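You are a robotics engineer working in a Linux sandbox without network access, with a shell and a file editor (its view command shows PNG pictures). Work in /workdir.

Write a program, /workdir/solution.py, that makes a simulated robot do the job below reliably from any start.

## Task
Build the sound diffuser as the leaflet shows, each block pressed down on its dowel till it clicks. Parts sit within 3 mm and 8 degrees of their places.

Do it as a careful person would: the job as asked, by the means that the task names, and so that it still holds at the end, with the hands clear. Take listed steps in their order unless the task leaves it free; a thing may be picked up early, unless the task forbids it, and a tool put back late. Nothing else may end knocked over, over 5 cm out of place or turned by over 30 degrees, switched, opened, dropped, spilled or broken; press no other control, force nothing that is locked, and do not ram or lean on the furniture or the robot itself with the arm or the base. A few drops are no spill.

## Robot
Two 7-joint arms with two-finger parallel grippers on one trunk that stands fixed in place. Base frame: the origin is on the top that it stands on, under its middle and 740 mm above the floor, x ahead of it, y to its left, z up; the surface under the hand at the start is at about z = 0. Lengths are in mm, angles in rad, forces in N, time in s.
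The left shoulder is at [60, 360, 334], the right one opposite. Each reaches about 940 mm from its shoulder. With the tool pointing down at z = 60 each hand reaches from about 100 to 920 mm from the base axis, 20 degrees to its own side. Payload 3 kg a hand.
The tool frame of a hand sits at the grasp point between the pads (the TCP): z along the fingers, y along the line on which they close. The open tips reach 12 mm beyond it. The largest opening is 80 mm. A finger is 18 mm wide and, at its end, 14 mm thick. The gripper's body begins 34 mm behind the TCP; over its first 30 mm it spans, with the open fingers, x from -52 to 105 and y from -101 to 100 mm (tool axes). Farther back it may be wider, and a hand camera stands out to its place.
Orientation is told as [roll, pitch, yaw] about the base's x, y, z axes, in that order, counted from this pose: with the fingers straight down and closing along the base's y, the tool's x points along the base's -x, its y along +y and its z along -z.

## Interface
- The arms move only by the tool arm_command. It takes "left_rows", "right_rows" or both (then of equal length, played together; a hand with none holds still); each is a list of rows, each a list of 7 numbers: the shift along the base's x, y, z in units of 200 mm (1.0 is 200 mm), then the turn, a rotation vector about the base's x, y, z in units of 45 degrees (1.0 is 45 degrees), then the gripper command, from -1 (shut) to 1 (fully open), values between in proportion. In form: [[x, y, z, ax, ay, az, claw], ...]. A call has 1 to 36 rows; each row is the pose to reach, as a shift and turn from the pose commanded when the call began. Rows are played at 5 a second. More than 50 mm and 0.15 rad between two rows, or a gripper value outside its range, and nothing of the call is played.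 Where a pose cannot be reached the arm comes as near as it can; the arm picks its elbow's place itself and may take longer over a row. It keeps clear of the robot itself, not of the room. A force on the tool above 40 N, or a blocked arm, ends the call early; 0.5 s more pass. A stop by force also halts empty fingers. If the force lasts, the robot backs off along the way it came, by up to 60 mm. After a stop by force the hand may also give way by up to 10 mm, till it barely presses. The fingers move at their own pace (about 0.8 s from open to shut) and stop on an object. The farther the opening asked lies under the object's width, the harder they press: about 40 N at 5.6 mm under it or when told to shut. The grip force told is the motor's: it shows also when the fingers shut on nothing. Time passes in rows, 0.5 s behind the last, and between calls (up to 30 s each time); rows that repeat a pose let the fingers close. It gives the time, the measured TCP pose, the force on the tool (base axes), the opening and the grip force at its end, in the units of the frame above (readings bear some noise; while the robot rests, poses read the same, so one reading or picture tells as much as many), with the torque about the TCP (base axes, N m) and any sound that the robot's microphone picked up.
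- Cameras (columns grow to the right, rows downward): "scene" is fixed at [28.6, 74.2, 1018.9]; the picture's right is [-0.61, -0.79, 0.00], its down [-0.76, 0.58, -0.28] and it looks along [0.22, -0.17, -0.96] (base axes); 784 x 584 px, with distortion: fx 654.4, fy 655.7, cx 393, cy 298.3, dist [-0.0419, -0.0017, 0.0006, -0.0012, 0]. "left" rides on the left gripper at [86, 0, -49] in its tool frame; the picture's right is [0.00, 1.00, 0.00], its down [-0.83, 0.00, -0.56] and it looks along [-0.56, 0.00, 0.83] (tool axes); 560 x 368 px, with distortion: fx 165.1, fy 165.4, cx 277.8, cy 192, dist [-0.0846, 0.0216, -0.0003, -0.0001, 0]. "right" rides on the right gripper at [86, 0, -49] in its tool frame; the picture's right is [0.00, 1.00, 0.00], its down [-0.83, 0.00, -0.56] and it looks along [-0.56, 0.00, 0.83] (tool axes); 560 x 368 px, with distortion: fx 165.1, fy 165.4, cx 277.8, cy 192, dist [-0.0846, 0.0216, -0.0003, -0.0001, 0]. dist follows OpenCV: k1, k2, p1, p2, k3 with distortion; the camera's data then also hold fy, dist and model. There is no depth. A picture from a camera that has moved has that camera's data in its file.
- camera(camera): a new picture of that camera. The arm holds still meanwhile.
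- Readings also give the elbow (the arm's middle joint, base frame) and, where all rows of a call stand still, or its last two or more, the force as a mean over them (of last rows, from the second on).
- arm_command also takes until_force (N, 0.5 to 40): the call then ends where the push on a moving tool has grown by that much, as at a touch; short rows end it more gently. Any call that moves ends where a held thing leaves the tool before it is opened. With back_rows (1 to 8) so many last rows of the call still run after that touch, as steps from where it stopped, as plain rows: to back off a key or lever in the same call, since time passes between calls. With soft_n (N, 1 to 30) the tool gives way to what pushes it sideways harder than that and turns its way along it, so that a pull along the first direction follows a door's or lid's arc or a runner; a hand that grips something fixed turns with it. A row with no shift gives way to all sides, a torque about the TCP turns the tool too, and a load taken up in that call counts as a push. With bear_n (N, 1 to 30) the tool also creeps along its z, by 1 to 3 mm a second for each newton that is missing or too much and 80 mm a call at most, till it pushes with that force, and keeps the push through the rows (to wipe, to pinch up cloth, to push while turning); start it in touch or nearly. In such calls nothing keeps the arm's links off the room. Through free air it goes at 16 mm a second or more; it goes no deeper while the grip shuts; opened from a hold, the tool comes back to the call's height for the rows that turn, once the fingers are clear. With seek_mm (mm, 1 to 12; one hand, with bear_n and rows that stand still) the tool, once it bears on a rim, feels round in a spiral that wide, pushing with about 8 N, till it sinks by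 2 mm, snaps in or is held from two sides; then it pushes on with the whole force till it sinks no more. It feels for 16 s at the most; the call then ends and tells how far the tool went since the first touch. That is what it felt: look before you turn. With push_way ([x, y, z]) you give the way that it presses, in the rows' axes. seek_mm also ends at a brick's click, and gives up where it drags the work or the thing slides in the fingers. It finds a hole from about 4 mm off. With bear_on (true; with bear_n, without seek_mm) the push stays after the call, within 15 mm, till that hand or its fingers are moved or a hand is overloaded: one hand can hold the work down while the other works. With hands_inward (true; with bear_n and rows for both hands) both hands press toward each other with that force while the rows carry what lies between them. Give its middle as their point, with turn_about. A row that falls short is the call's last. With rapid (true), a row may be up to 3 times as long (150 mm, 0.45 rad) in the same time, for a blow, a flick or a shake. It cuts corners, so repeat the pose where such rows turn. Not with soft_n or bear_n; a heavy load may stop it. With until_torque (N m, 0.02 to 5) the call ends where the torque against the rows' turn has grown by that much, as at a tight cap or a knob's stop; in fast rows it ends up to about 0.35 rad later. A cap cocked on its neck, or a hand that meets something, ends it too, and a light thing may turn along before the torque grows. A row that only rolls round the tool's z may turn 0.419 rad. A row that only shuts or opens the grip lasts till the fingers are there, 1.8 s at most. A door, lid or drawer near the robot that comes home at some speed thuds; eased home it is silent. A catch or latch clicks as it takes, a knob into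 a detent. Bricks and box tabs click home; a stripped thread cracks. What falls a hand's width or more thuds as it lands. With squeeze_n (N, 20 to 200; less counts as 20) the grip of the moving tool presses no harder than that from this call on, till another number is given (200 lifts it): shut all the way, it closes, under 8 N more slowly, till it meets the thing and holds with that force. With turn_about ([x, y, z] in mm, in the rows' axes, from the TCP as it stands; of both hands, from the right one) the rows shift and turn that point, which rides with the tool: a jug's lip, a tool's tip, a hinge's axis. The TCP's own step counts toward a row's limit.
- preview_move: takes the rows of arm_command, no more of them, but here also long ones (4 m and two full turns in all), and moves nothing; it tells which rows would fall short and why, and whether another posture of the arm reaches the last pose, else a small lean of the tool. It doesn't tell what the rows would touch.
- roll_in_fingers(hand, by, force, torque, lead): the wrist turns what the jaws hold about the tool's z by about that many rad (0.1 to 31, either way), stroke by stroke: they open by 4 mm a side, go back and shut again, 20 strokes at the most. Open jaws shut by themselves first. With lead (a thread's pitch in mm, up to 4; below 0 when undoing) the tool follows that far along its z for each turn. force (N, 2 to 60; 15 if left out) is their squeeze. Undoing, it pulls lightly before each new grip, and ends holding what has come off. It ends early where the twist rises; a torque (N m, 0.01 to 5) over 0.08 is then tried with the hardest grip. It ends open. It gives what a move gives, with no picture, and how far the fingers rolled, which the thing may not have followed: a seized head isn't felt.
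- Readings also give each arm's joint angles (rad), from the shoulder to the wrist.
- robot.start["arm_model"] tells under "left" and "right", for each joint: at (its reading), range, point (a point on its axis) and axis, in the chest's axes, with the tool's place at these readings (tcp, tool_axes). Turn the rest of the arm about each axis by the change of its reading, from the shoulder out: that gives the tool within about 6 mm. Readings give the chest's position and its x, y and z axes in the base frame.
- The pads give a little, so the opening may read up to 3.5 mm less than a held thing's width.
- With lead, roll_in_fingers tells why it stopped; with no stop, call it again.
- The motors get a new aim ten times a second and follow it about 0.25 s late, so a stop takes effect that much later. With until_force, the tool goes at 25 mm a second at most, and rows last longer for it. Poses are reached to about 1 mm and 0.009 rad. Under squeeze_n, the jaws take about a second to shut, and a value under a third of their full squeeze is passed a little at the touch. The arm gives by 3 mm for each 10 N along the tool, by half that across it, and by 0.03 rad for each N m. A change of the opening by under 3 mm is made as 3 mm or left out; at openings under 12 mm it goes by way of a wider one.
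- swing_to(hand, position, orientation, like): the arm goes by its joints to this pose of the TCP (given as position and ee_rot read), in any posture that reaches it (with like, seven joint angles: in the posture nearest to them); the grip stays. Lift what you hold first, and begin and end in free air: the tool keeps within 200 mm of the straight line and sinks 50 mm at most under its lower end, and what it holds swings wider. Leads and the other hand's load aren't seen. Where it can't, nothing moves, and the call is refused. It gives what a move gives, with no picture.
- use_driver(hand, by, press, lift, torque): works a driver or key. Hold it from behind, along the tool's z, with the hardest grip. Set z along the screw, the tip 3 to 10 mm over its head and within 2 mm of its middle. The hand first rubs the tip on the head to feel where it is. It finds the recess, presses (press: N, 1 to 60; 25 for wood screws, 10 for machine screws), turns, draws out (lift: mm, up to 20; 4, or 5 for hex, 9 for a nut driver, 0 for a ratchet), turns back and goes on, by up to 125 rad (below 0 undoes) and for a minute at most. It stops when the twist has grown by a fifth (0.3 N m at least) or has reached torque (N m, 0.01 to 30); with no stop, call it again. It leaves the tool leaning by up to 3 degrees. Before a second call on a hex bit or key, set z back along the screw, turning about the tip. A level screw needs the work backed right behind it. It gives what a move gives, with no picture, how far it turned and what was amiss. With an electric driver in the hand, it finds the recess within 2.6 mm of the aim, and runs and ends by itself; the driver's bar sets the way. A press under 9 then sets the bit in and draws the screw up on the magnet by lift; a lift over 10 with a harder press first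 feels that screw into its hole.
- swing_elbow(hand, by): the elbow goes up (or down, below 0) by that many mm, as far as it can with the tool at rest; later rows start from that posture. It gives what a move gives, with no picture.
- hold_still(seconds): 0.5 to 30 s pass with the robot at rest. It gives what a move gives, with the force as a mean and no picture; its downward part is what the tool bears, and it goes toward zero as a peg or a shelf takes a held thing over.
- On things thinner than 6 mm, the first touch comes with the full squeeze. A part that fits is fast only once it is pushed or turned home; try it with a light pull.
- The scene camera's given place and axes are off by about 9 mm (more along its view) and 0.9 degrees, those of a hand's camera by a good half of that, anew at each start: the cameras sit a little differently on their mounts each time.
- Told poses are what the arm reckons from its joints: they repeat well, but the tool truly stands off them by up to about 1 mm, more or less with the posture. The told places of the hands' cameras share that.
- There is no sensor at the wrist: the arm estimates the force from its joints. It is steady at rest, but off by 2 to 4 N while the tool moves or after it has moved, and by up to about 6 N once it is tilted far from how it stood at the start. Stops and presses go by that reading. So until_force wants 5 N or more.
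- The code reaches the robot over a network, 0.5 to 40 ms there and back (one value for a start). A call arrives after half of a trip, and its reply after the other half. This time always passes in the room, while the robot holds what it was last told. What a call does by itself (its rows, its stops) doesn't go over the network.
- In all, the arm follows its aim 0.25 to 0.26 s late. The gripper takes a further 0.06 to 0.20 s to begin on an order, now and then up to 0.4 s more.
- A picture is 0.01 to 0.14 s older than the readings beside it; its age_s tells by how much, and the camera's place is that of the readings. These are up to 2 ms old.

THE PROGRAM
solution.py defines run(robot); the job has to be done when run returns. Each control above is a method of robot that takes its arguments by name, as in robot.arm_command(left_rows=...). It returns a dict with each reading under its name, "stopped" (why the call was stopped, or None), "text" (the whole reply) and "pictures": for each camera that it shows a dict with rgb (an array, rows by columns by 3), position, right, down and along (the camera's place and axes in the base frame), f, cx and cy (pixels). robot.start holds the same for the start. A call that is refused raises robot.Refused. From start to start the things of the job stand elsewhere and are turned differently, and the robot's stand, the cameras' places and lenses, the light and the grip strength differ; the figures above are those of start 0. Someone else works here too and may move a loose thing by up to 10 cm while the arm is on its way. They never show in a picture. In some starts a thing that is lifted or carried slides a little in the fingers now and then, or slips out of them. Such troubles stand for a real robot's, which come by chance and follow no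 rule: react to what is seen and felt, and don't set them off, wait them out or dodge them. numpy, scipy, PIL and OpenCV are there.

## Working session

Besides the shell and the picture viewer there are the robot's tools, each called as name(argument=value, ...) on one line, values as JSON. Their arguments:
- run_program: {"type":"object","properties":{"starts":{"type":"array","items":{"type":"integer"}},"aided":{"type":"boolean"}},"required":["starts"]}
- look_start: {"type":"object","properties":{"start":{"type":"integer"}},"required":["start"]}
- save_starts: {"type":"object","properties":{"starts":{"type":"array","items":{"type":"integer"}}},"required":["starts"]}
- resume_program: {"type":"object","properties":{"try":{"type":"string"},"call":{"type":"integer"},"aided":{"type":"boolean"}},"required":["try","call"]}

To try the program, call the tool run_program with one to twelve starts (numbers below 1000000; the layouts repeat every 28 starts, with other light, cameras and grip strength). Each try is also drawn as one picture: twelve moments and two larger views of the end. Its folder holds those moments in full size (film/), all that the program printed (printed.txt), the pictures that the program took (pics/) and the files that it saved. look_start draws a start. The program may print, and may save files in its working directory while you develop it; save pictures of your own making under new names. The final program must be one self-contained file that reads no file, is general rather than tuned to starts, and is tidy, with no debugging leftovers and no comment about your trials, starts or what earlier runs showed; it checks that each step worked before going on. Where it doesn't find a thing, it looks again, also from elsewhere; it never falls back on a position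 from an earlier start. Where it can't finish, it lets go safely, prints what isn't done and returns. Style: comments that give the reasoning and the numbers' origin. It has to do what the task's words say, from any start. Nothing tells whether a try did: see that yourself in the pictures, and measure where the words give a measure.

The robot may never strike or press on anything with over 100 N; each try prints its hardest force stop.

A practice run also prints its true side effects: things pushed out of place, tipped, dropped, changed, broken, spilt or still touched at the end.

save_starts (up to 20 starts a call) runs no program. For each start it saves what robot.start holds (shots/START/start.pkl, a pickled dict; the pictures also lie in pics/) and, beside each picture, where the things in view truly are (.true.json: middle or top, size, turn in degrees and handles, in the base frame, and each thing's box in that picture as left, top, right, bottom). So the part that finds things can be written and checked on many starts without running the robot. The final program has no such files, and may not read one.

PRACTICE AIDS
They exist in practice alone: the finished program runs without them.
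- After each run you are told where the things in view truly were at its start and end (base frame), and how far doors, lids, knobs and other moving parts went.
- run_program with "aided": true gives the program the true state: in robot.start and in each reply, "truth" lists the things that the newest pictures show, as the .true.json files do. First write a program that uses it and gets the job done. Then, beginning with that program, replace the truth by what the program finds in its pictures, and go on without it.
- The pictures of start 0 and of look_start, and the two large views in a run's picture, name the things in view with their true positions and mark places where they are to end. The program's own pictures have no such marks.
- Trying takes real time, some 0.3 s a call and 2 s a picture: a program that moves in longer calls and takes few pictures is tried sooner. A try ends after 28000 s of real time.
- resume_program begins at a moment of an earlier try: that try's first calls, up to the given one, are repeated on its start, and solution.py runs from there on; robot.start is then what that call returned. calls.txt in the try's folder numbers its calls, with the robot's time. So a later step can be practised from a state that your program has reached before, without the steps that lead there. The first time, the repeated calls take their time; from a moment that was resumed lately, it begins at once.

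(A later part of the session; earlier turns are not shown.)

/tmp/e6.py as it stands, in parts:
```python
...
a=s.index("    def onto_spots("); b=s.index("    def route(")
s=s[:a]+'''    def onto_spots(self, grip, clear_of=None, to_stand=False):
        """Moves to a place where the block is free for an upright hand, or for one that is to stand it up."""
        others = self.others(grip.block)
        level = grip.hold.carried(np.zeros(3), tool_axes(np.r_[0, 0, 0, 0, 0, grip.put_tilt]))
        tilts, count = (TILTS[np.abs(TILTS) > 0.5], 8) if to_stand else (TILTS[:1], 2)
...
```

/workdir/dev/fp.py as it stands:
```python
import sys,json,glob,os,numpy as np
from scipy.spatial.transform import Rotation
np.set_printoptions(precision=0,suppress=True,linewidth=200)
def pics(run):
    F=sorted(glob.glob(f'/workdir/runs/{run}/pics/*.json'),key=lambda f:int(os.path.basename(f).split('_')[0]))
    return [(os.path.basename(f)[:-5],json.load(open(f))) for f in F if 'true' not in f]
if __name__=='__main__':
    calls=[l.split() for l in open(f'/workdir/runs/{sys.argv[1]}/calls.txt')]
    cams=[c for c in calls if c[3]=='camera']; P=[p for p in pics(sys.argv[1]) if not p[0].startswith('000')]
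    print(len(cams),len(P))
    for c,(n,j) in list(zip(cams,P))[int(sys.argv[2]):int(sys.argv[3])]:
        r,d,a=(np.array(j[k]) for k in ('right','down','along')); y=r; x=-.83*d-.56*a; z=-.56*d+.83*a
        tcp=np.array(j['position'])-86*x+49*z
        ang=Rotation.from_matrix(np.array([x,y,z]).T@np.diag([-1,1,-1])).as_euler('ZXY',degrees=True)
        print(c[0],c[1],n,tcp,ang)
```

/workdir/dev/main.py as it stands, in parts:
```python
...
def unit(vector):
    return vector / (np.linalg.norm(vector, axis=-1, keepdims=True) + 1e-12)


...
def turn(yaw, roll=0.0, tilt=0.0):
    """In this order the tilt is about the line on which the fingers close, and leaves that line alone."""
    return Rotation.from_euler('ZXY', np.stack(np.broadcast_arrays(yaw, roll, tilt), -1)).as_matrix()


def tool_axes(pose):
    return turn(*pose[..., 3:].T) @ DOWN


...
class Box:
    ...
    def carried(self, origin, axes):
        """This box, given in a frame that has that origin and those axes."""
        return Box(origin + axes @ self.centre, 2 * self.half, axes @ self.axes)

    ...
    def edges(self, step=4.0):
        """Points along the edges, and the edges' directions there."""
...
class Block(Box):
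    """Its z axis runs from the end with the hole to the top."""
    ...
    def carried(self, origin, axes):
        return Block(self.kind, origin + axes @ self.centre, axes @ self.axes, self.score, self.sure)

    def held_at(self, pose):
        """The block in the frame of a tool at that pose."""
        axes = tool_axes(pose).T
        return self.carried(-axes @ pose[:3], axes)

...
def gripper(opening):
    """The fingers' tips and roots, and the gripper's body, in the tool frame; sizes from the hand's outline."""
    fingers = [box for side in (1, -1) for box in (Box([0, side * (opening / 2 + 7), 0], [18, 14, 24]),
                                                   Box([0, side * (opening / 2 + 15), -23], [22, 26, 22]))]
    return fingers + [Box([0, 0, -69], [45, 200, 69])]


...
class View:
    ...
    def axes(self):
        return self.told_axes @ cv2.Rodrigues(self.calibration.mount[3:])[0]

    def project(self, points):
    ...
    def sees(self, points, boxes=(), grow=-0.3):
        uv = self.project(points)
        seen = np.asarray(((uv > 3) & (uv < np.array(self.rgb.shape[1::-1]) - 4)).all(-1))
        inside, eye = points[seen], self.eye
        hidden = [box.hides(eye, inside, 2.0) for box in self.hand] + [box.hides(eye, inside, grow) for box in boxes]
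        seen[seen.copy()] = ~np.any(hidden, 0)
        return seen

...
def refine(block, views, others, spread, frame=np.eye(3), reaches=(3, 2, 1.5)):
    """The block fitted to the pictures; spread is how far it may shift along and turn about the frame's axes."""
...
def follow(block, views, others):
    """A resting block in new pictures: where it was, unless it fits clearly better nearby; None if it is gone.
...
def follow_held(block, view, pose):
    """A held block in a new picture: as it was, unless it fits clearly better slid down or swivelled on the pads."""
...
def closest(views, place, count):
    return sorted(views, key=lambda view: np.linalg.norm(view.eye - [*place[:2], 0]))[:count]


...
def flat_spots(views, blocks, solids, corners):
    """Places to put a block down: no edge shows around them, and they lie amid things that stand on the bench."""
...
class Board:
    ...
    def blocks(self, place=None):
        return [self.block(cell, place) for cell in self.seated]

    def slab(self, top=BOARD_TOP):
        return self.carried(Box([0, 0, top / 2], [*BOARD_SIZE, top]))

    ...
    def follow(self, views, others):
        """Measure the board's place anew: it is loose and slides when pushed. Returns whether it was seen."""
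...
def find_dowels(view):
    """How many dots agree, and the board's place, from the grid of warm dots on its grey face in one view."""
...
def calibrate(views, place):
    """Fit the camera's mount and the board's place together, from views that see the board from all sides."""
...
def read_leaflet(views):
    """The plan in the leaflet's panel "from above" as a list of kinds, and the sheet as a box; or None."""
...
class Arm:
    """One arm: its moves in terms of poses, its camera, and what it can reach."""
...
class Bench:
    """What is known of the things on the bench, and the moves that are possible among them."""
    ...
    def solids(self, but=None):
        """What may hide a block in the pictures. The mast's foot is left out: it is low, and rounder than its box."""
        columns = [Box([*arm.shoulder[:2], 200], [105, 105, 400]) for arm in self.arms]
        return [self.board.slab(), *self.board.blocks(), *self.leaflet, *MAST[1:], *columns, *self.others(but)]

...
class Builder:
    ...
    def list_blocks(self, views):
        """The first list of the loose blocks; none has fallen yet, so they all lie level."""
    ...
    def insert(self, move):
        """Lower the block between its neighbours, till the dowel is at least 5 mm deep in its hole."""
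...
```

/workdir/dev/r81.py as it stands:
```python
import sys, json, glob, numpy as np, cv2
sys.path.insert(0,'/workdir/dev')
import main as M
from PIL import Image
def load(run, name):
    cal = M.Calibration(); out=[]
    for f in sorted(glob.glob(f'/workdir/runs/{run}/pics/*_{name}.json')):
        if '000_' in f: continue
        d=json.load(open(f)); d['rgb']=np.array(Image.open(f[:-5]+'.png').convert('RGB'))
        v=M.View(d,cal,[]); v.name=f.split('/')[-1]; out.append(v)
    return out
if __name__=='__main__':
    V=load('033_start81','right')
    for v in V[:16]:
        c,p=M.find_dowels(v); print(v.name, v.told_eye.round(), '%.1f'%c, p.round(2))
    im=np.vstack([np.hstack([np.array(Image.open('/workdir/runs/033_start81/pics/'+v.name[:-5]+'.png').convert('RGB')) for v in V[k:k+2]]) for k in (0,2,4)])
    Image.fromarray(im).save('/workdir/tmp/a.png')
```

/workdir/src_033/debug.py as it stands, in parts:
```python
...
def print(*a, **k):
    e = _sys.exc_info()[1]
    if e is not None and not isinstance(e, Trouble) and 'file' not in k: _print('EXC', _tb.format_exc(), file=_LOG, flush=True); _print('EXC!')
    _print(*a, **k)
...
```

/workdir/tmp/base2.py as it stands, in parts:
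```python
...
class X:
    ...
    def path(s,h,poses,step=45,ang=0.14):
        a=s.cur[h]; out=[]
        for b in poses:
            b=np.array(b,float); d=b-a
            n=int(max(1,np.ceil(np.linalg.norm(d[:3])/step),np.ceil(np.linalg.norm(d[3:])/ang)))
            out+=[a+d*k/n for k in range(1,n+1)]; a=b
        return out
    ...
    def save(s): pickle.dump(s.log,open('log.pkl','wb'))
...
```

```bash
cd /workdir; python dev/fp.py 033_start84 40 270 | cut -c1-90
```

```text
334 334
179 324.6 210_left [416.  -8.  55.] [-30.  -0. -15.]
185 333.5 217_left [414.  -8. 149.] [-30.   0. -16.]
189 335.7 221_left [415.  -9. 147.] [-30.   0.  -0.]
192 341.3 224_left [416.  -8.  47.] [-29.   0.  -0.]
195 343.7 227_left [417.  -9.  25.] [-30.   0.  -0.]
198 348.0 231_left [201. -67. 159.] [-93.  -0.  -1.]
201 353.4 234_left [203. -67.  67.] [-93.   0.  -1.]
209 363.9 242_left [203. -67. 146.] [-93.  -0.  -1.]
213 367.7 247_left [115.  -0. 190.] [-30.   0.  -0.]
223 410.3 258_right [129.  99. 147.] [-147.   -0.   -0.]
226 415.3 262_right [130.  98.  59.] [-147.    0.   -0.]
229 417.8 265_right [129.  97.  31.] [-147.    0.   -0.]
236 429.9 272_right [ 397. -330.  308.] [ 0.  0. 25.]
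242 438.2 279_right [348.  -0. 338.] [ 0.  0. 25.]
245 441.1 282_right [322. 186. 304.] [60. -0. 20.]
248 443.1 285_right [169. 136. 276.] [90. -0. 10.]
252 453.5 289_right [169.  11. 156.] [120.   0.  25.]
257 459.1 294_right [ 28.  91. 157.] [120.   0.  25.]
265 468.9 303_right [ 139. -118.  157.] [60. -0. 25.]
269 479.5 307_right [ 95. 131. 158.] [150.  -0.  25.]
279 508.2 318_left [ 284. -250.  147.] [-177.   -0.    0.]
282 512.5 321_left [ 285. -249.   76.] [-176.   -0.   -1.]
285 515.1 324_left [ 285. -248.   48.] [-176.   -0.   -1.]
288 519.0 328_left [ 314. -151.  179.] [177.   0.  -0.]
291 523.9 331_left [ 316. -150.   97.] [177.   0.  -0.]
299 535.6 339_left [ 315. -151.  146.] [176.  -0.  -0.]
309 562.5 350_right [273. 270. 146.] [-1.  0. -0.]
312 566.9 353_right [273. 270.  75.] [-1.  0. -0.]
315 569.2 356_right [274. 270.  52.] [-1. -0. -0.]
318 574.9 360_right [323.  -3. 183.] [87.  0. -0.]
321 580.2 363_right [324.  -3.  90.] [87.  0. -0.]
329 590.7 371_right [322.  -4. 143.] [87. -0. -0.]
333 596.4 375_right [281. 194. 145.] [179.   0.  15.]
336 600.6 378_right [280. 194.  76.] [180.   0.  15.]
339 603.0 381_right [280. 193.  53.] [179.   0.  15.]
342 607.2 385_right [202. -27. 184.] [177.  -0.  15.]
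345 612.3 388_right [202. -26. 102.] [177.   0.  14.]
354 626.6 397_right [202. -27. 146.] [177.   0.  15.]
364 654.2 408_left [ 284. -400.  147.] [-179.   -0.   -1.]
367 657.6 411_left [ 284. -399.  101.] [-179.    0.   -0.]
370 660.1 414_left [ 285. -398.   73.] [-179.    0.   -0.]
377 670.2 421_left [398. 330. 309.] [ 0. -0. 25.]
380 673.8 425_left [348.   1. 339.] [-0. -0. 25.]
383 676.6 428_left [ 322. -185.  304.] [-60.   0.  20.]
386 679.4 431_left [ 170. -136.  277.] [-90.  -0.  10.]
390 689.4 435_left [ 334. -386.  212.] [-150.   -0.   -0.]
394 692.4 439_left [ 280. -344.  212.] [-90.   0.  -1.]
398 696.2 443_left [ 285. -398.  212.] [-0.  0. -0.]
402 699.3 447_left [ 340. -421.  180.] [60. -0. 25.]
431 742.9 477_right [ 281. -407.  164.] [ 95.  -0. -40.]
434 746.9 481_right [ 280. -408.  104.] [ 94.  -0. -40.]
437 749.5 484_right [ 280. -408.   78.] [ 94.  -0. -40.]
441 762.5 488_right [212. 234. 103.] [ 90.   0. -40.]
447 770.3 494_right [212. 233. 165.] [ 90.   0. -40.]
466 815.9 514_right [ 202. -399.  148.] [ 1.  0. 45.]
469 820.2 517_right [ 205. -400.   77.] [ 0. -0. 45.]
472 822.8 520_right [ 205. -399.   51.] [ 1.  0. 45.]
476 835.0 525_right [110. 133.  78.] [30.  0. 45.]
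484 851.4 533_right [ 512. -361.   78.] [-90.  -0.  45.]
493 873.2 542_right [431. -50.  77.] [120.  -0.  45.]
502 884.2 552_right [ 397. -329.  308.] [-0.  0. 25.]
505 887.3 555_right [347.   1. 338.] [-0. -0. 25.]
508 890.3 558_right [323. 186. 303.] [60.  0. 20.]
511 892.4 561_right [170. 137. 275.] [90. -0. 10.]
515 907.3 565_right [514. -44. 259.] [150.   0.  -0.]
519 910.6 569_right [448. 110. 226.] [90. -0. 25.]
523 913.1 573_right [308. -30. 158.] [90. -0. 25.]
527 915.4 577_right [ 449. -140.  189.] [90.  0. -0.]
531 936.5 582_right [439. -91. 148.] [-149.    1.   15.]
534 941.5 585_right [438. -92.  61.] [-150.   -0.   15.]
537 944.0 588_right [438. -92.  37.] [-150.    0.   15.]
542 959.1 593_right [449. 275.  66.] [-30.  -0.  15.]
548 967.5 599_right [449. 274. 148.] [-30.  -0.  15.]
558 995.6 610_left [451. 299. 150.] [-120.    0.  -30.]
561 1000.8 613_left [449. 301.  63.] [-120.   -0.  -30.]
564 1003.6 616_left [449. 301.  33.] [-120.   -0.  -31.]
568 1018.0 620_left [440. 293.  77.] [90.  0. 60.]
574 1026.3 626_left [439. 293. 158.] [90. -0. 60.]
579 1038.9 632_left [440. 281. 149.] [179.  -0. -15.]
582 1043.3 635_left [439. 280.  74.] [-180.    0.  -15.]
585 1045.9 638_left [440. 280.  44.] [-180.   -0.  -15.]
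588 1050.9 641_left [279. -71. 178.] [177.  -0. -15.]
591 1055.9 644_left [280. -71.  96.] [177.  -0. -15.]
600 1069.4 653_left [280. -69. 148.] [177.   0. -15.]
604 1080.1 657_left [ 72. -41. 149.] [-15.   0.  40.]
616 1101.5 670_left [397. 329. 309.] [ 0.  0. 25.]
622 1109.9 676_left [348.   1. 340.] [-0. -0. 25.]
625 1112.8 679_left [ 322. -186.  305.] [-60.   0.  20.]
628 1114.8 682_left [ 170. -135.  276.] [-90.   0.  10.]
632 1126.6 686_left [ 152. -146.  190.] [-120.   -0.   -0.]
636 1130.5 690_left [130.  27. 189.] [-30.  -0.  -0.]
644 1136.5 698_left [ 130. -168.  190.] [30. -0. -0.]
649 1150.6 704_left [147. -18. 190.] [-90.   0.  -0.]
660 1173.6 715_right [157.  78. 157.] [120.  -0.  25.]
670 1202.0 725_left [ 64. -77. 149.] [146.  -0. -15.]
673 1207.4 728_left [ 64. -76.  63.] [147.  -0. -15.]
676 1210.2 731_left [ 64. -75.  32.] [147.   0. -16.]
680 1221.7 736_left [449. 280.  62.] [-180.   -0.  -15.]
686 1230.1 742_left [448. 279. 149.] [-180.    0.  -15.]
693 1241.9 749_left [441. 302. 156.] [-90.  -0. -35.]
696 1247.1 752_left [441. 301.  63.] [-90.  -0. -35.]
699 1249.5 755_left [441. 301.  38.] [-90.   0. -35.]
703 1263.7 759_left [539. 332.  77.] [120.  -0.  55.]
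709 1272.3 765_left [539. 331. 152.] [120.  -0.  55.]
766 1304.2 823_left [547. 318. 149.] [121.   0.  30.]
769 1308.8 826_left [548. 319.  73.] [120.  -0.  30.]
772 1311.6 829_left [548. 319.  44.] [120.  -0.  30.]
776 1319.3 833_left [547. 318.  73.] [120.  -0.  30.]
782 1327.5 839_left [547. 318. 149.] [120.  -0.  30.]
839 1359.0 897_left [548. 318. 149.] [120.  -0.  30.]
842 1363.5 900_left [548. 317.  75.] [120.   0.  30.]
845 1366.3 903_left [548. 318.  43.] [120.   0.  30.]
849 1374.8 907_left [547. 318.  73.] [120.   0.  30.]
855 1382.9 913_left [547. 317. 150.] [120.   0.  30.]
912 1414.2 971_left [547. 317. 150.] [119.   0.  30.]
915 1418.8 974_left [547. 318.  74.] [120.   0.  30.]
918 1421.6 977_left [548. 318.  44.] [120.  -0.  30.]
922 1430.0 981_left [547. 318.  73.] [120.  -0.  30.]
928 1438.0 987_left [547. 317. 150.] [120.  -0.  30.]
985 1468.9 1044_left [548. 318. 150.] [120.  -0.  30.]
988 1473.5 1047_left [548. 317.  74.] [120.   0.  30.]
991 1476.3 1050_left [549. 318.  43.] [120.  -0.  30.]
995 1484.7 1054_left [547. 318.  74.] [120.  -0.  30.]
1001 1493.0 1061_left [546. 319. 150.] [120.   0.  30.]
1058 1524.4 1118_left [548. 318. 150.] [120.   0.  30.]
1061 1529.0 1121_left [548. 318.  74.] [120.   0.  30.]
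1064 1531.8 1124_left [548. 319.  43.] [119.   0.  30.]
1068 1540.0 1128_left [548. 319.  73.] [120.   0.  30.]
1074 1548.5 1134_left [546. 317. 149.] [120.   0.  30.]
1131 1579.2 1192_left [547. 316. 149.] [119.   0.  30.]
1134 1583.8 1195_left [548. 317.  74.] [119.   0.  30.]
1137 1586.6 1198_left [547. 317.  44.] [119.  -0.  30.]
1141 1594.8 1202_left [548. 318.  73.] [120.  -0.  29.]
1147 1603.2 1208_left [546. 317. 149.] [120.  -0.  29.]
1204 1633.0 1265_left [548. 317. 150.] [120.  -0.  30.]
1207 1637.6 1268_left [547. 317.  73.] [120.  -0.  30.]
1210 1640.4 1271_left [547. 317.  44.] [120.   0.  30.]
1214 1647.9 1275_left [547. 318.  73.] [120.   0.  30.]
1220 1656.0 1282_left [546. 317. 150.] [120.  -0.  30.]
1265 1679.7 1327_left [549. 318. 149.] [120.  -0.  30.]
1268 1684.2 1330_left [548. 318.  75.] [120.  -0.  30.]
1271 1687.0 1333_left [549. 318.  43.] [120.   0.  30.]
1275 1694.8 1337_left [547. 318.  73.] [120.  -0.  30.]
1281 1703.0 1343_left [546. 317. 150.] [120.  -0.  30.]
1338 1730.1 1400_left [548. 317. 149.] [121.  -0.  30.]
1341 1734.7 1403_left [547. 318.  75.] [120.   0.  30.]
1344 1737.5 1406_left [548. 318.  43.] [119.   0.  30.]
1348 1745.7 1411_left [547. 318.  74.] [120.   0.  30.]
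1354 1753.8 1417_left [547. 317. 149.] [120.   0.  30.]
1411 1782.8 1474_left [548. 317. 149.] [120.   0.  30.]
1414 1787.1 1477_left [548. 317.  75.] [120.  -0.  30.]
1417 1789.9 1480_left [548. 318.  44.] [120.  -0.  30.]
1421 1798.3 1484_left [547. 318.  73.] [120.  -0.  30.]
1427 1806.8 1490_left [547. 318. 150.] [120.   0.  30.]
1484 1835.4 1548_left [548. 317. 150.] [120.   0.  30.]
1487 1839.9 1551_left [548. 318.  74.] [120.   0.  30.]
1490 1842.7 1554_left [548. 318.  44.] [120.   0.  30.]
1494 1851.2 1558_left [547. 318.  73.] [120.   0.  30.]
1500 1859.7 1564_left [546. 317. 150.] [120.   0.  30.]
1557 1886.3 1621_left [546. 317. 150.] [120.   0.  30.]
1560 1890.7 1624_left [547. 318.  74.] [119.  -0.  30.]
1563 1893.5 1627_left [547. 318.  44.] [119.   0.  30.]
1567 1901.9 1631_left [548. 318.  73.] [120.   0.  30.]
1573 1910.3 1637_left [546. 317. 150.] [120.   0.  30.]
1630 1938.3 1695_left [548. 317. 149.] [120.   0.  30.]
1633 1942.9 1698_left [548. 318.  74.] [120.   0.  30.]
1636 1945.7 1701_left [548. 319.  44.] [120.   0.  30.]
1640 1953.6 1705_left [547. 318.  74.] [120.  -0.  29.]
1646 1962.0 1711_left [546. 318. 150.] [120.  -0.  29.]
1703 1990.9 1768_left [548. 318. 150.] [120.  -0.  30.]
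1706 1995.4 1771_left [548. 317.  74.] [120.   0.  30.]
1709 1998.2 1774_left [548. 318.  43.] [119.  -0.  30.]
1713 2006.2 1778_left [547. 318.  73.] [120.  -0.  30.]
1719 2014.4 1784_left [547. 317. 150.] [120.  -0.  30.]
1776 2041.9 1842_left [548. 317. 150.] [120.  -0.  30.]
1779 2046.5 1845_left [547. 318.  74.] [120.  -0.  30.]
1782 2049.2 1848_left [547. 318.  43.] [120.  -0.  30.]
1786 2057.7 1852_left [547. 318.  73.] [120.   0.  30.]
1792 2066.1 1858_left [547. 317. 149.] [120.  -0.  30.]
1849 2094.3 1915_left [548. 317. 149.] [120.  -0.  30.]
1852 2099.1 1918_left [547. 317.  75.] [120.   0.  30.]
1855 2101.9 1921_left [547. 318.  43.] [120.   0.  30.]
1859 2109.8 1925_left [547. 317.  73.] [120.   0.  30.]
1865 2118.2 1931_left [546. 317. 149.] [120.   0.  29.]
1922 2147.4 1989_left [547. 318. 149.] [120.   0.  29.]
1925 2151.8 1992_left [547. 318.  75.] [120.  -0.  30.]
1928 2154.6 1995_left [547. 318.  43.] [120.  -0.  30.]
1932 2163.0 1999_left [547. 318.  73.] [120.   0.  30.]
1938 2170.9 2005_left [547. 317. 149.] [120.   0.  29.]
1995 2199.3 2062_left [548. 316. 150.] [120.   0.  29.]
1998 2203.9 2065_left [547. 318.  74.] [121.  -0.  30.]
2001 2206.7 2068_left [548. 317.  43.] [120.   0.  30.]
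2008 2215.3 2075_left [398. 331. 309.] [ 0. -0. 25.]
2011 2218.3 2078_left [347.  -0. 339.] [-0.  0. 25.]
2014 2221.3 2081_left [ 323. -185.  304.] [-60.  -0.  20.]
2017 2223.4 2084_left [ 171. -136.  276.] [-90.   0.  10.]
2021 2236.8 2088_left [540. 395. 192.] [-90.  -0.  -0.]
2025 2239.8 2092_left [498. 278. 192.] [-60.   0.  -0.]
2029 2243.7 2096_left [545. 184. 230.] [-150.   -0.   25.]
2033 2272.3 2101_left [595. 353. 149.] [ 17.  -0. -15.]
2036 2277.3 2104_left [596. 353.  63.] [ 17.  -0. -15.]
2039 2279.7 2107_left [596. 352.  38.] [ 17.   0. -15.]
2043 2288.6 2111_left [323.   6. 138.] [-90.   0. -15.]
2049 2296.2 2117_left [324.   6. 149.] [-90.  -0. -16.]
2056 2309.0 2124_left [323. -12. 150.] [ 90.   0. -30.]
2059 2311.2 2127_left [324. -11. 134.] [ 91.   0. -30.]
2062 2314.0 2130_left [325. -10. 102.] [ 91.   0. -30.]
2067 2333.3 2135_left [452. 305.  71.] [90.  0. 60.]
2073 2341.8 2141_left [451. 304. 158.] [90.  0. 60.]
2078 2352.7 2146_left [452. 291. 147.] [179.   0.  -1.]
2081 2357.2 2149_left [450. 291.  72.] [180.  -0.  -0.]
2084 2359.8 2152_left [451. 292.  44.] [180.  -0.  -0.]
2087 2365.6 2155_left [ 200. -104.  179.] [177.  -0.  -1.]
2090 2370.4 2158_left [ 200. -106.   96.] [177.   0.  -0.]
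2099 2384.4 2168_left [ 200. -105.  146.] [177.   0.  -1.]
2106 2393.8 2175_left [143.  63. 289.] [-120.    0.   25.]
2113 2404.3 2182_left [284. 120. 148.] [-2. -0. -0.]
2116 2407.7 2185_left [285. 119. 101.] [-3.  0. -0.]
2119 2410.3 2188_left [284. 118.  73.] [-3.  0. -0.]
2122 2414.7 2191_left [286.   8. 205.] [-3.  0. -0.]
2125 2418.7 2194_left [284.   8. 146.] [-3.  0. -1.]
2134 2435.4 2203_left [284.   7. 147.] [-3. -0. -1.]
2138 2440.7 2207_left [ 360. -250.  146.] [-87.   0.  -0.]
2141 2444.1 2210_left [ 360. -251.  100.] [-88.  -0.  -0.]
2144 2446.7 2213_left [ 359. -250.   73.] [-88.  -0.  -1.]
2147 2450.3 2216_left [ 317. -112.  204.] [-93.   0.  -0.]
2150 2454.3 2219_left [ 317. -111.  147.] [-93.  -0.  -1.]
2159 2470.3 2228_left [ 316. -112.  147.] [-93.   0.  -1.]
2163 2474.7 2232_left [ 465. -284.  146.] [-149.   -0.   -0.]
2166 2478.1 2235_left [ 464. -284.   97.] [-150.    0.   -0.]
```

```bash
cd /workdir; sed -n '466,503p' runs/033_start84/calls.txt | tr '\n' ';'; python - <<'EOF'
from PIL import Image
import numpy as np
n=['520_right','525_right','533_right','542_right','555_right','569_right']
I=[np.array(Image.open(f'/workdir/runs/033_start84/pics/{k}.png').convert('RGB')) for k in n]
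Image.fromarray(np.vstack([np.hstack(I[k:k+2]) for k in (0,2,4)])).save('/workdir/tmp/a.png')
EOF
```

```text
466 815.9 s camera;467 816.6 s arm_command;468 820.2 s arm_command;469 820.2 s camera;470 821.0 s arm_command;471 822.7 s arm_command;472 822.8 s camera;473 824.5 s arm_command;474 830.0 s arm_command;475 834.9 s arm_command;476 835.0 s camera;477 836.0 s arm_command;478 838.5 s arm_command;479 838.6 s preview_move;480 839.9 s arm_command;481 841.4 s preview_move;482 845.8 s arm_command;483 851.4 s arm_command;484 851.4 s camera;485 853.2 s arm_command;486 856.5 s arm_command;487 856.6 s preview_move;488 858.1 s arm_command;489 859.1 s preview_move;490 866.8 s arm_command;491 868.1 s arm_command;492 873.2 s arm_command;493 873.2 s camera;494 874.9 s arm_command;495 876.9 s arm_command;496 876.9 s preview_move;497 878.2 s arm_command;498 878.3 s preview_move;499 879.0 s arm_command;500 879.1 s preview_move;501 884.2 s arm_command;502 884.2 s camera;503 884.4 s preview_move;
```

View /workdir/tmp/a.png

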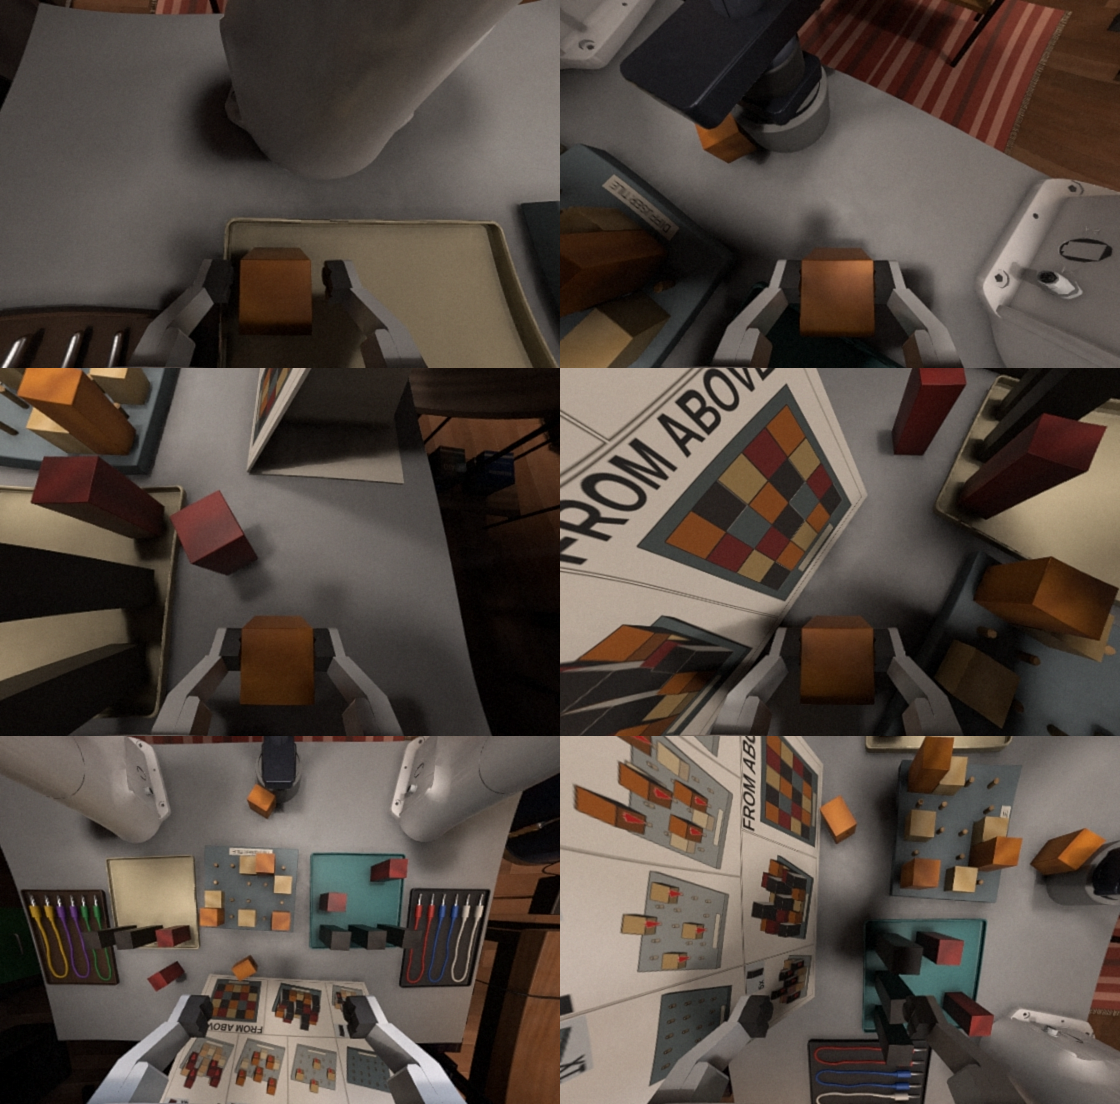

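```bash
cd /workdir; cat > dev/r84.py <<'EOF'
import sys; sys.path.insert(0,'/workdir/dev')
from r81 import *
from scipy.spatial.transform import Rotation
np.set_printoptions(precision=2,suppress=True,linewidth=200)
def pose_of(v):
    r,d,a=v.told_axes.T; y=r; x=M.unit(-.829*d-.559*a); z=M.unit(-.559*d+.829*a)
    tcp=v.told_eye-86*x+49*z
    return np.r_[tcp,Rotation.from_matrix(np.array([x,y,z]).T@M.DOWN).as_euler('ZXY')]
def sethand(v,w):
    p=pose_of(v); v.hand=[part.carried(p[:3],M.tool_axes(p)) for part in M.gripper(w)]
def prep(run,name):
    V=load(run,name)
    V.sort(key=lambda v:int(v.name.split('_')[0]))
    for v in V[:7]: sethand(v,80)
    count, place = max((M.find_dowels(view) for view in V[1:4]), key=lambda found: found[0])
    place=M.calibrate(V[1:7],place)
    return {v.name[:-5]:v for v in V}, place
if __name__=='__main__':
    D,place=prep('033_start84','right'); print(place, D['520_right'].calibration)
    b=M.Block('honey',[210,-400,29],M.turn(0.0))
    for n in ('514','517','520'):
        v=D[n+'_right']; sethand(v,54); b=M.follow(b,[v],[]); print(n,b.centre,b.score, pose_of(v))
    hold=b.held_at(pose_of(v)); hold.centre*=[1,0,1]
    pitch=lambda h: np.degrees(np.arctan2(*h.axes[[0,2],2]))
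    print(hold.centre,pitch(hold))
    ims=[]
    for n in ('525','533','542'):
        v=D[n+'_right']; sethand(v,37.4); p=pose_of(v)
        blk=hold.carried(p[:3],M.tool_axes(p))
        st=M.refine(blk,[v],[],(1.5, 0.7, 1.5, 0.003, 0.015, 0.003),M.tool_axes(p))
        f=M.follow_held(blk,v,p); 
        im=cv2.resize(np.uint8(255*(v.rgb/255)**0.6),None,fx=4,fy=4,interpolation=cv2.INTER_CUBIC)
        for bb,c in ((blk,(0,255,0)),(f,(255,0,255))):
            pts=bb.edges(2)[0]; pts=pts[v.sees(pts,[bb])]
            for u in v.project(pts): cv2.circle(im,tuple(np.int32(u*4+1.5)),1,c,-1)
        ims.append(im[880:1460,860:1360])
        hold=f.held_at(p)
        print(n,'stayed %.2f'%st.score,'found %.2f'%f.score,hold.centre,pitch(hold))
    Image.fromarray(np.hstack(ims)).save('/workdir/tmp/a.png')
EOF
time python dev/r84.py
```

```text
[255.86 -70.19  -0.04] Calibration(mount=array([ 1.88, -4.12,  0.9 ,  0.01, -0.01,  0.  ]), board_colour=array([89.92, 92.8 , 92.25], dtype=float32))
514 [ 211.35 -399.82   28.66] 0.7783042790095897 [ 201.65 -398.73  148.59    0.01    0.      0.78]
517 [ 211.87 -399.46   27.71] 0.7271959466255268 [ 205.09 -399.76   77.13    0.01   -0.01    0.78]
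520 [ 212.01 -399.28   27.66] 0.7828127245503835 [ 205.1  -398.83   50.65    0.02    0.      0.78]
[-21.13  -0.    11.38] 135.03096717411887
525 stayed 0.71 found 0.82 [-34.96   0.    13.81] 123.87278603957195
533 stayed 0.39 found 0.71 [-32.9   -0.1    6.79] 112.37317324690093
542 stayed 0.79 found 0.79 [-32.79  -0.15   6.81] 112.35819164593438
real	0m11.911s
user	0m12.462s
sys	0m0.577s
```

View /workdir/tmp/a.png

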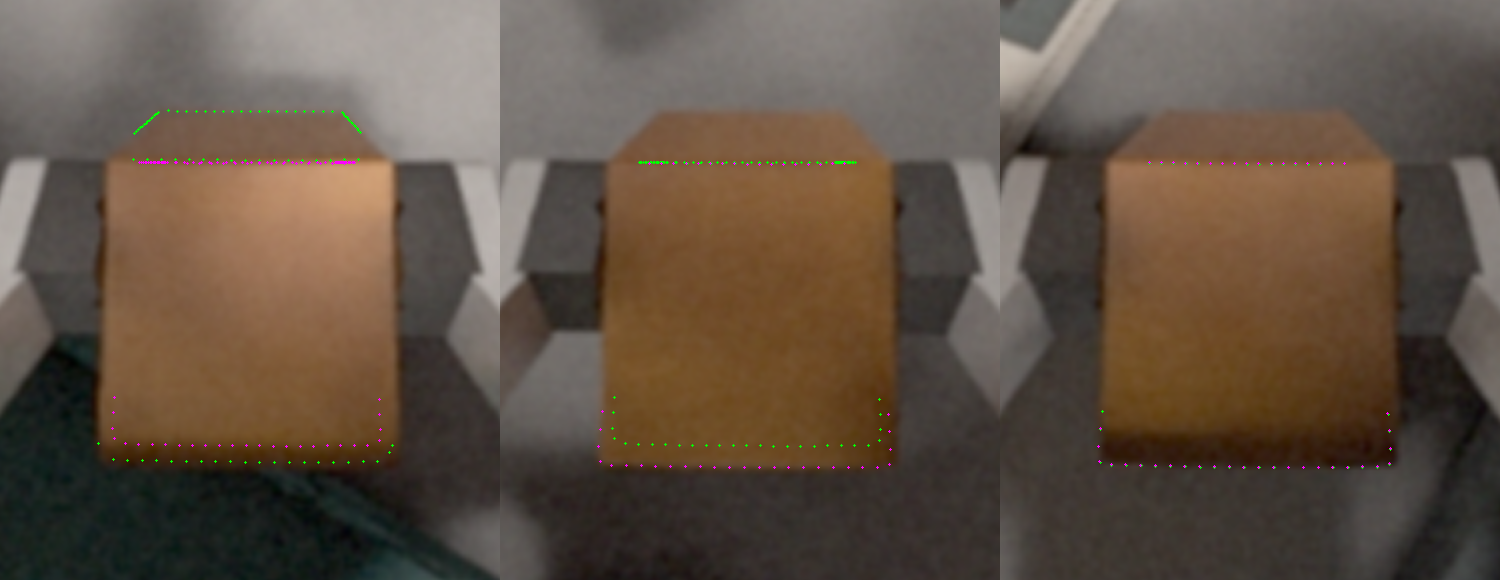

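```bash
cd /workdir; sed -n 1,30p dev/q5.py; ls shots | head -40; cat > dev/r84b.py <<'EOF'
import sys; sys.path.insert(0,'/workdir/dev')
from r84 import *
import pickle, itertools, time
class R: pass
r=R(); r.start=pickle.load(open('/workdir/shots/0/start.pkl','rb')) if True else None
arms=[M.Arm(r,'right'),M.Arm(r,'left')]
DR,_=prep('033_start84','right'); DL,place=prep('033_start84','left')
bench=M.Bench(arms); bench.board=M.Board(place)
first=[v for D in (DR,DL) for v in list(D.values())[:7]]
lf=M.read_leaflet(first); bench.board.design,bench.leaflet=lf[0],[lf[1]]
print(lf[0], lf[1].centre)
bench.board.seated={c for c,k in enumerate(lf[0]) if k in('pale','honey') and c!=18}
views=[DL[n+'_left'] for n in ('670','676','679','682','686','690','698','704')]
for v in views: sethand(v,80)
bench.board.follow(M.closest(views,bench.board.place,3),[])
B=M.Builder.__new__(M.Builder); B.bench=bench; B.arms=arms
B.list_blocks(views)
for b in bench.blocks: print(b.kind,b.centre,b.axes[2])
columns = np.array([arm.shoulder[:2] for arm in arms])
corners = np.array([*columns, *(box.centre[:2] for box in [bench.board.slab(), *bench.leaflet, *bench.blocks])])
spots = M.flat_spots(views, bench.blocks, bench.solids(), corners)
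bench.spots = spots[np.linalg.norm(spots[:, None, :2] - columns, axis=-1).min(1) > 190]
print(len(bench.spots))
bench.blocks=[b for b in bench.blocks if b.kind!='honey']
v=DL['839_left']; sethand(v,54)
h=M.follow(M.Block('honey',[546,318,25],M.turn(np.radians(120)),sure=1),[v],[]); print(h.centre,h.score)
bench.blocks.append(h)
for a in arms: a.robot=None; a.reply=None
pickle.dump(bench,open('/workdir/tmp/bench84.pkl','wb'))
EOF
time python dev/r84b.py
```

```text
import os,sys
if sys.argv[1]=='old': sys.path.insert(0,'/tmp/old')
from mc import *
for s in range(28):
    B=builder(pickle.load(open(f'../data/bench/{s}.pkl','rb'))); B.untwist=lambda:0
    try:
        while kind_of(B) and len(B.txt)<40: B.advance(kind_of(B))
    except Trouble as e: print('STUCK',e)
    print(s,len(B.txt),*[t for t in B.txt if '>' in t],flush=True)
0
1
10
11
12
13
14
15
16
17
18
19
2
20
21
22
23
24
25
26
27
3
4
5
6
7
8
9
['honey', 'dark', 'pale', 'red', 'honey', 'red', None, 'honey', 'dark', 'pale', 'pale', 'red', 'dark', None, 'red', 'dark', 'honey', 'pale', 'honey', 'dark'] [564.93  16.7  124.82]
dark [ 359.83 -325.93   51.93] [ 0. -0.  1.]
dark [357.48 195.5   54.73] [-0. -0.  1.]
dark [358.66 122.32  54.46] [ 0. -0.  1.]
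dark [ 360.1  -400.95   51.67] [ 0. -0.  1.]
dark [356.29 270.18  55.11] [-0.  0.  1.]
red [ 464.17 -284.25   39.02] [ 0. -0.  1.]
red [283.94 119.43  42.19] [ 0. -0.  1.]
red [ 359.78 -249.39   42.95] [ 0. -0.  1.]
red [213.43 245.55  42.94] [ 0. -0.  1.]
honey [ 56.03 -71.03  19.05] [-1.  0.  0.]
354
[548.79 316.09  24.54] 0.7963356395753719
real	0m50.731s
user	0m54.371s
sys	0m2.169s
```

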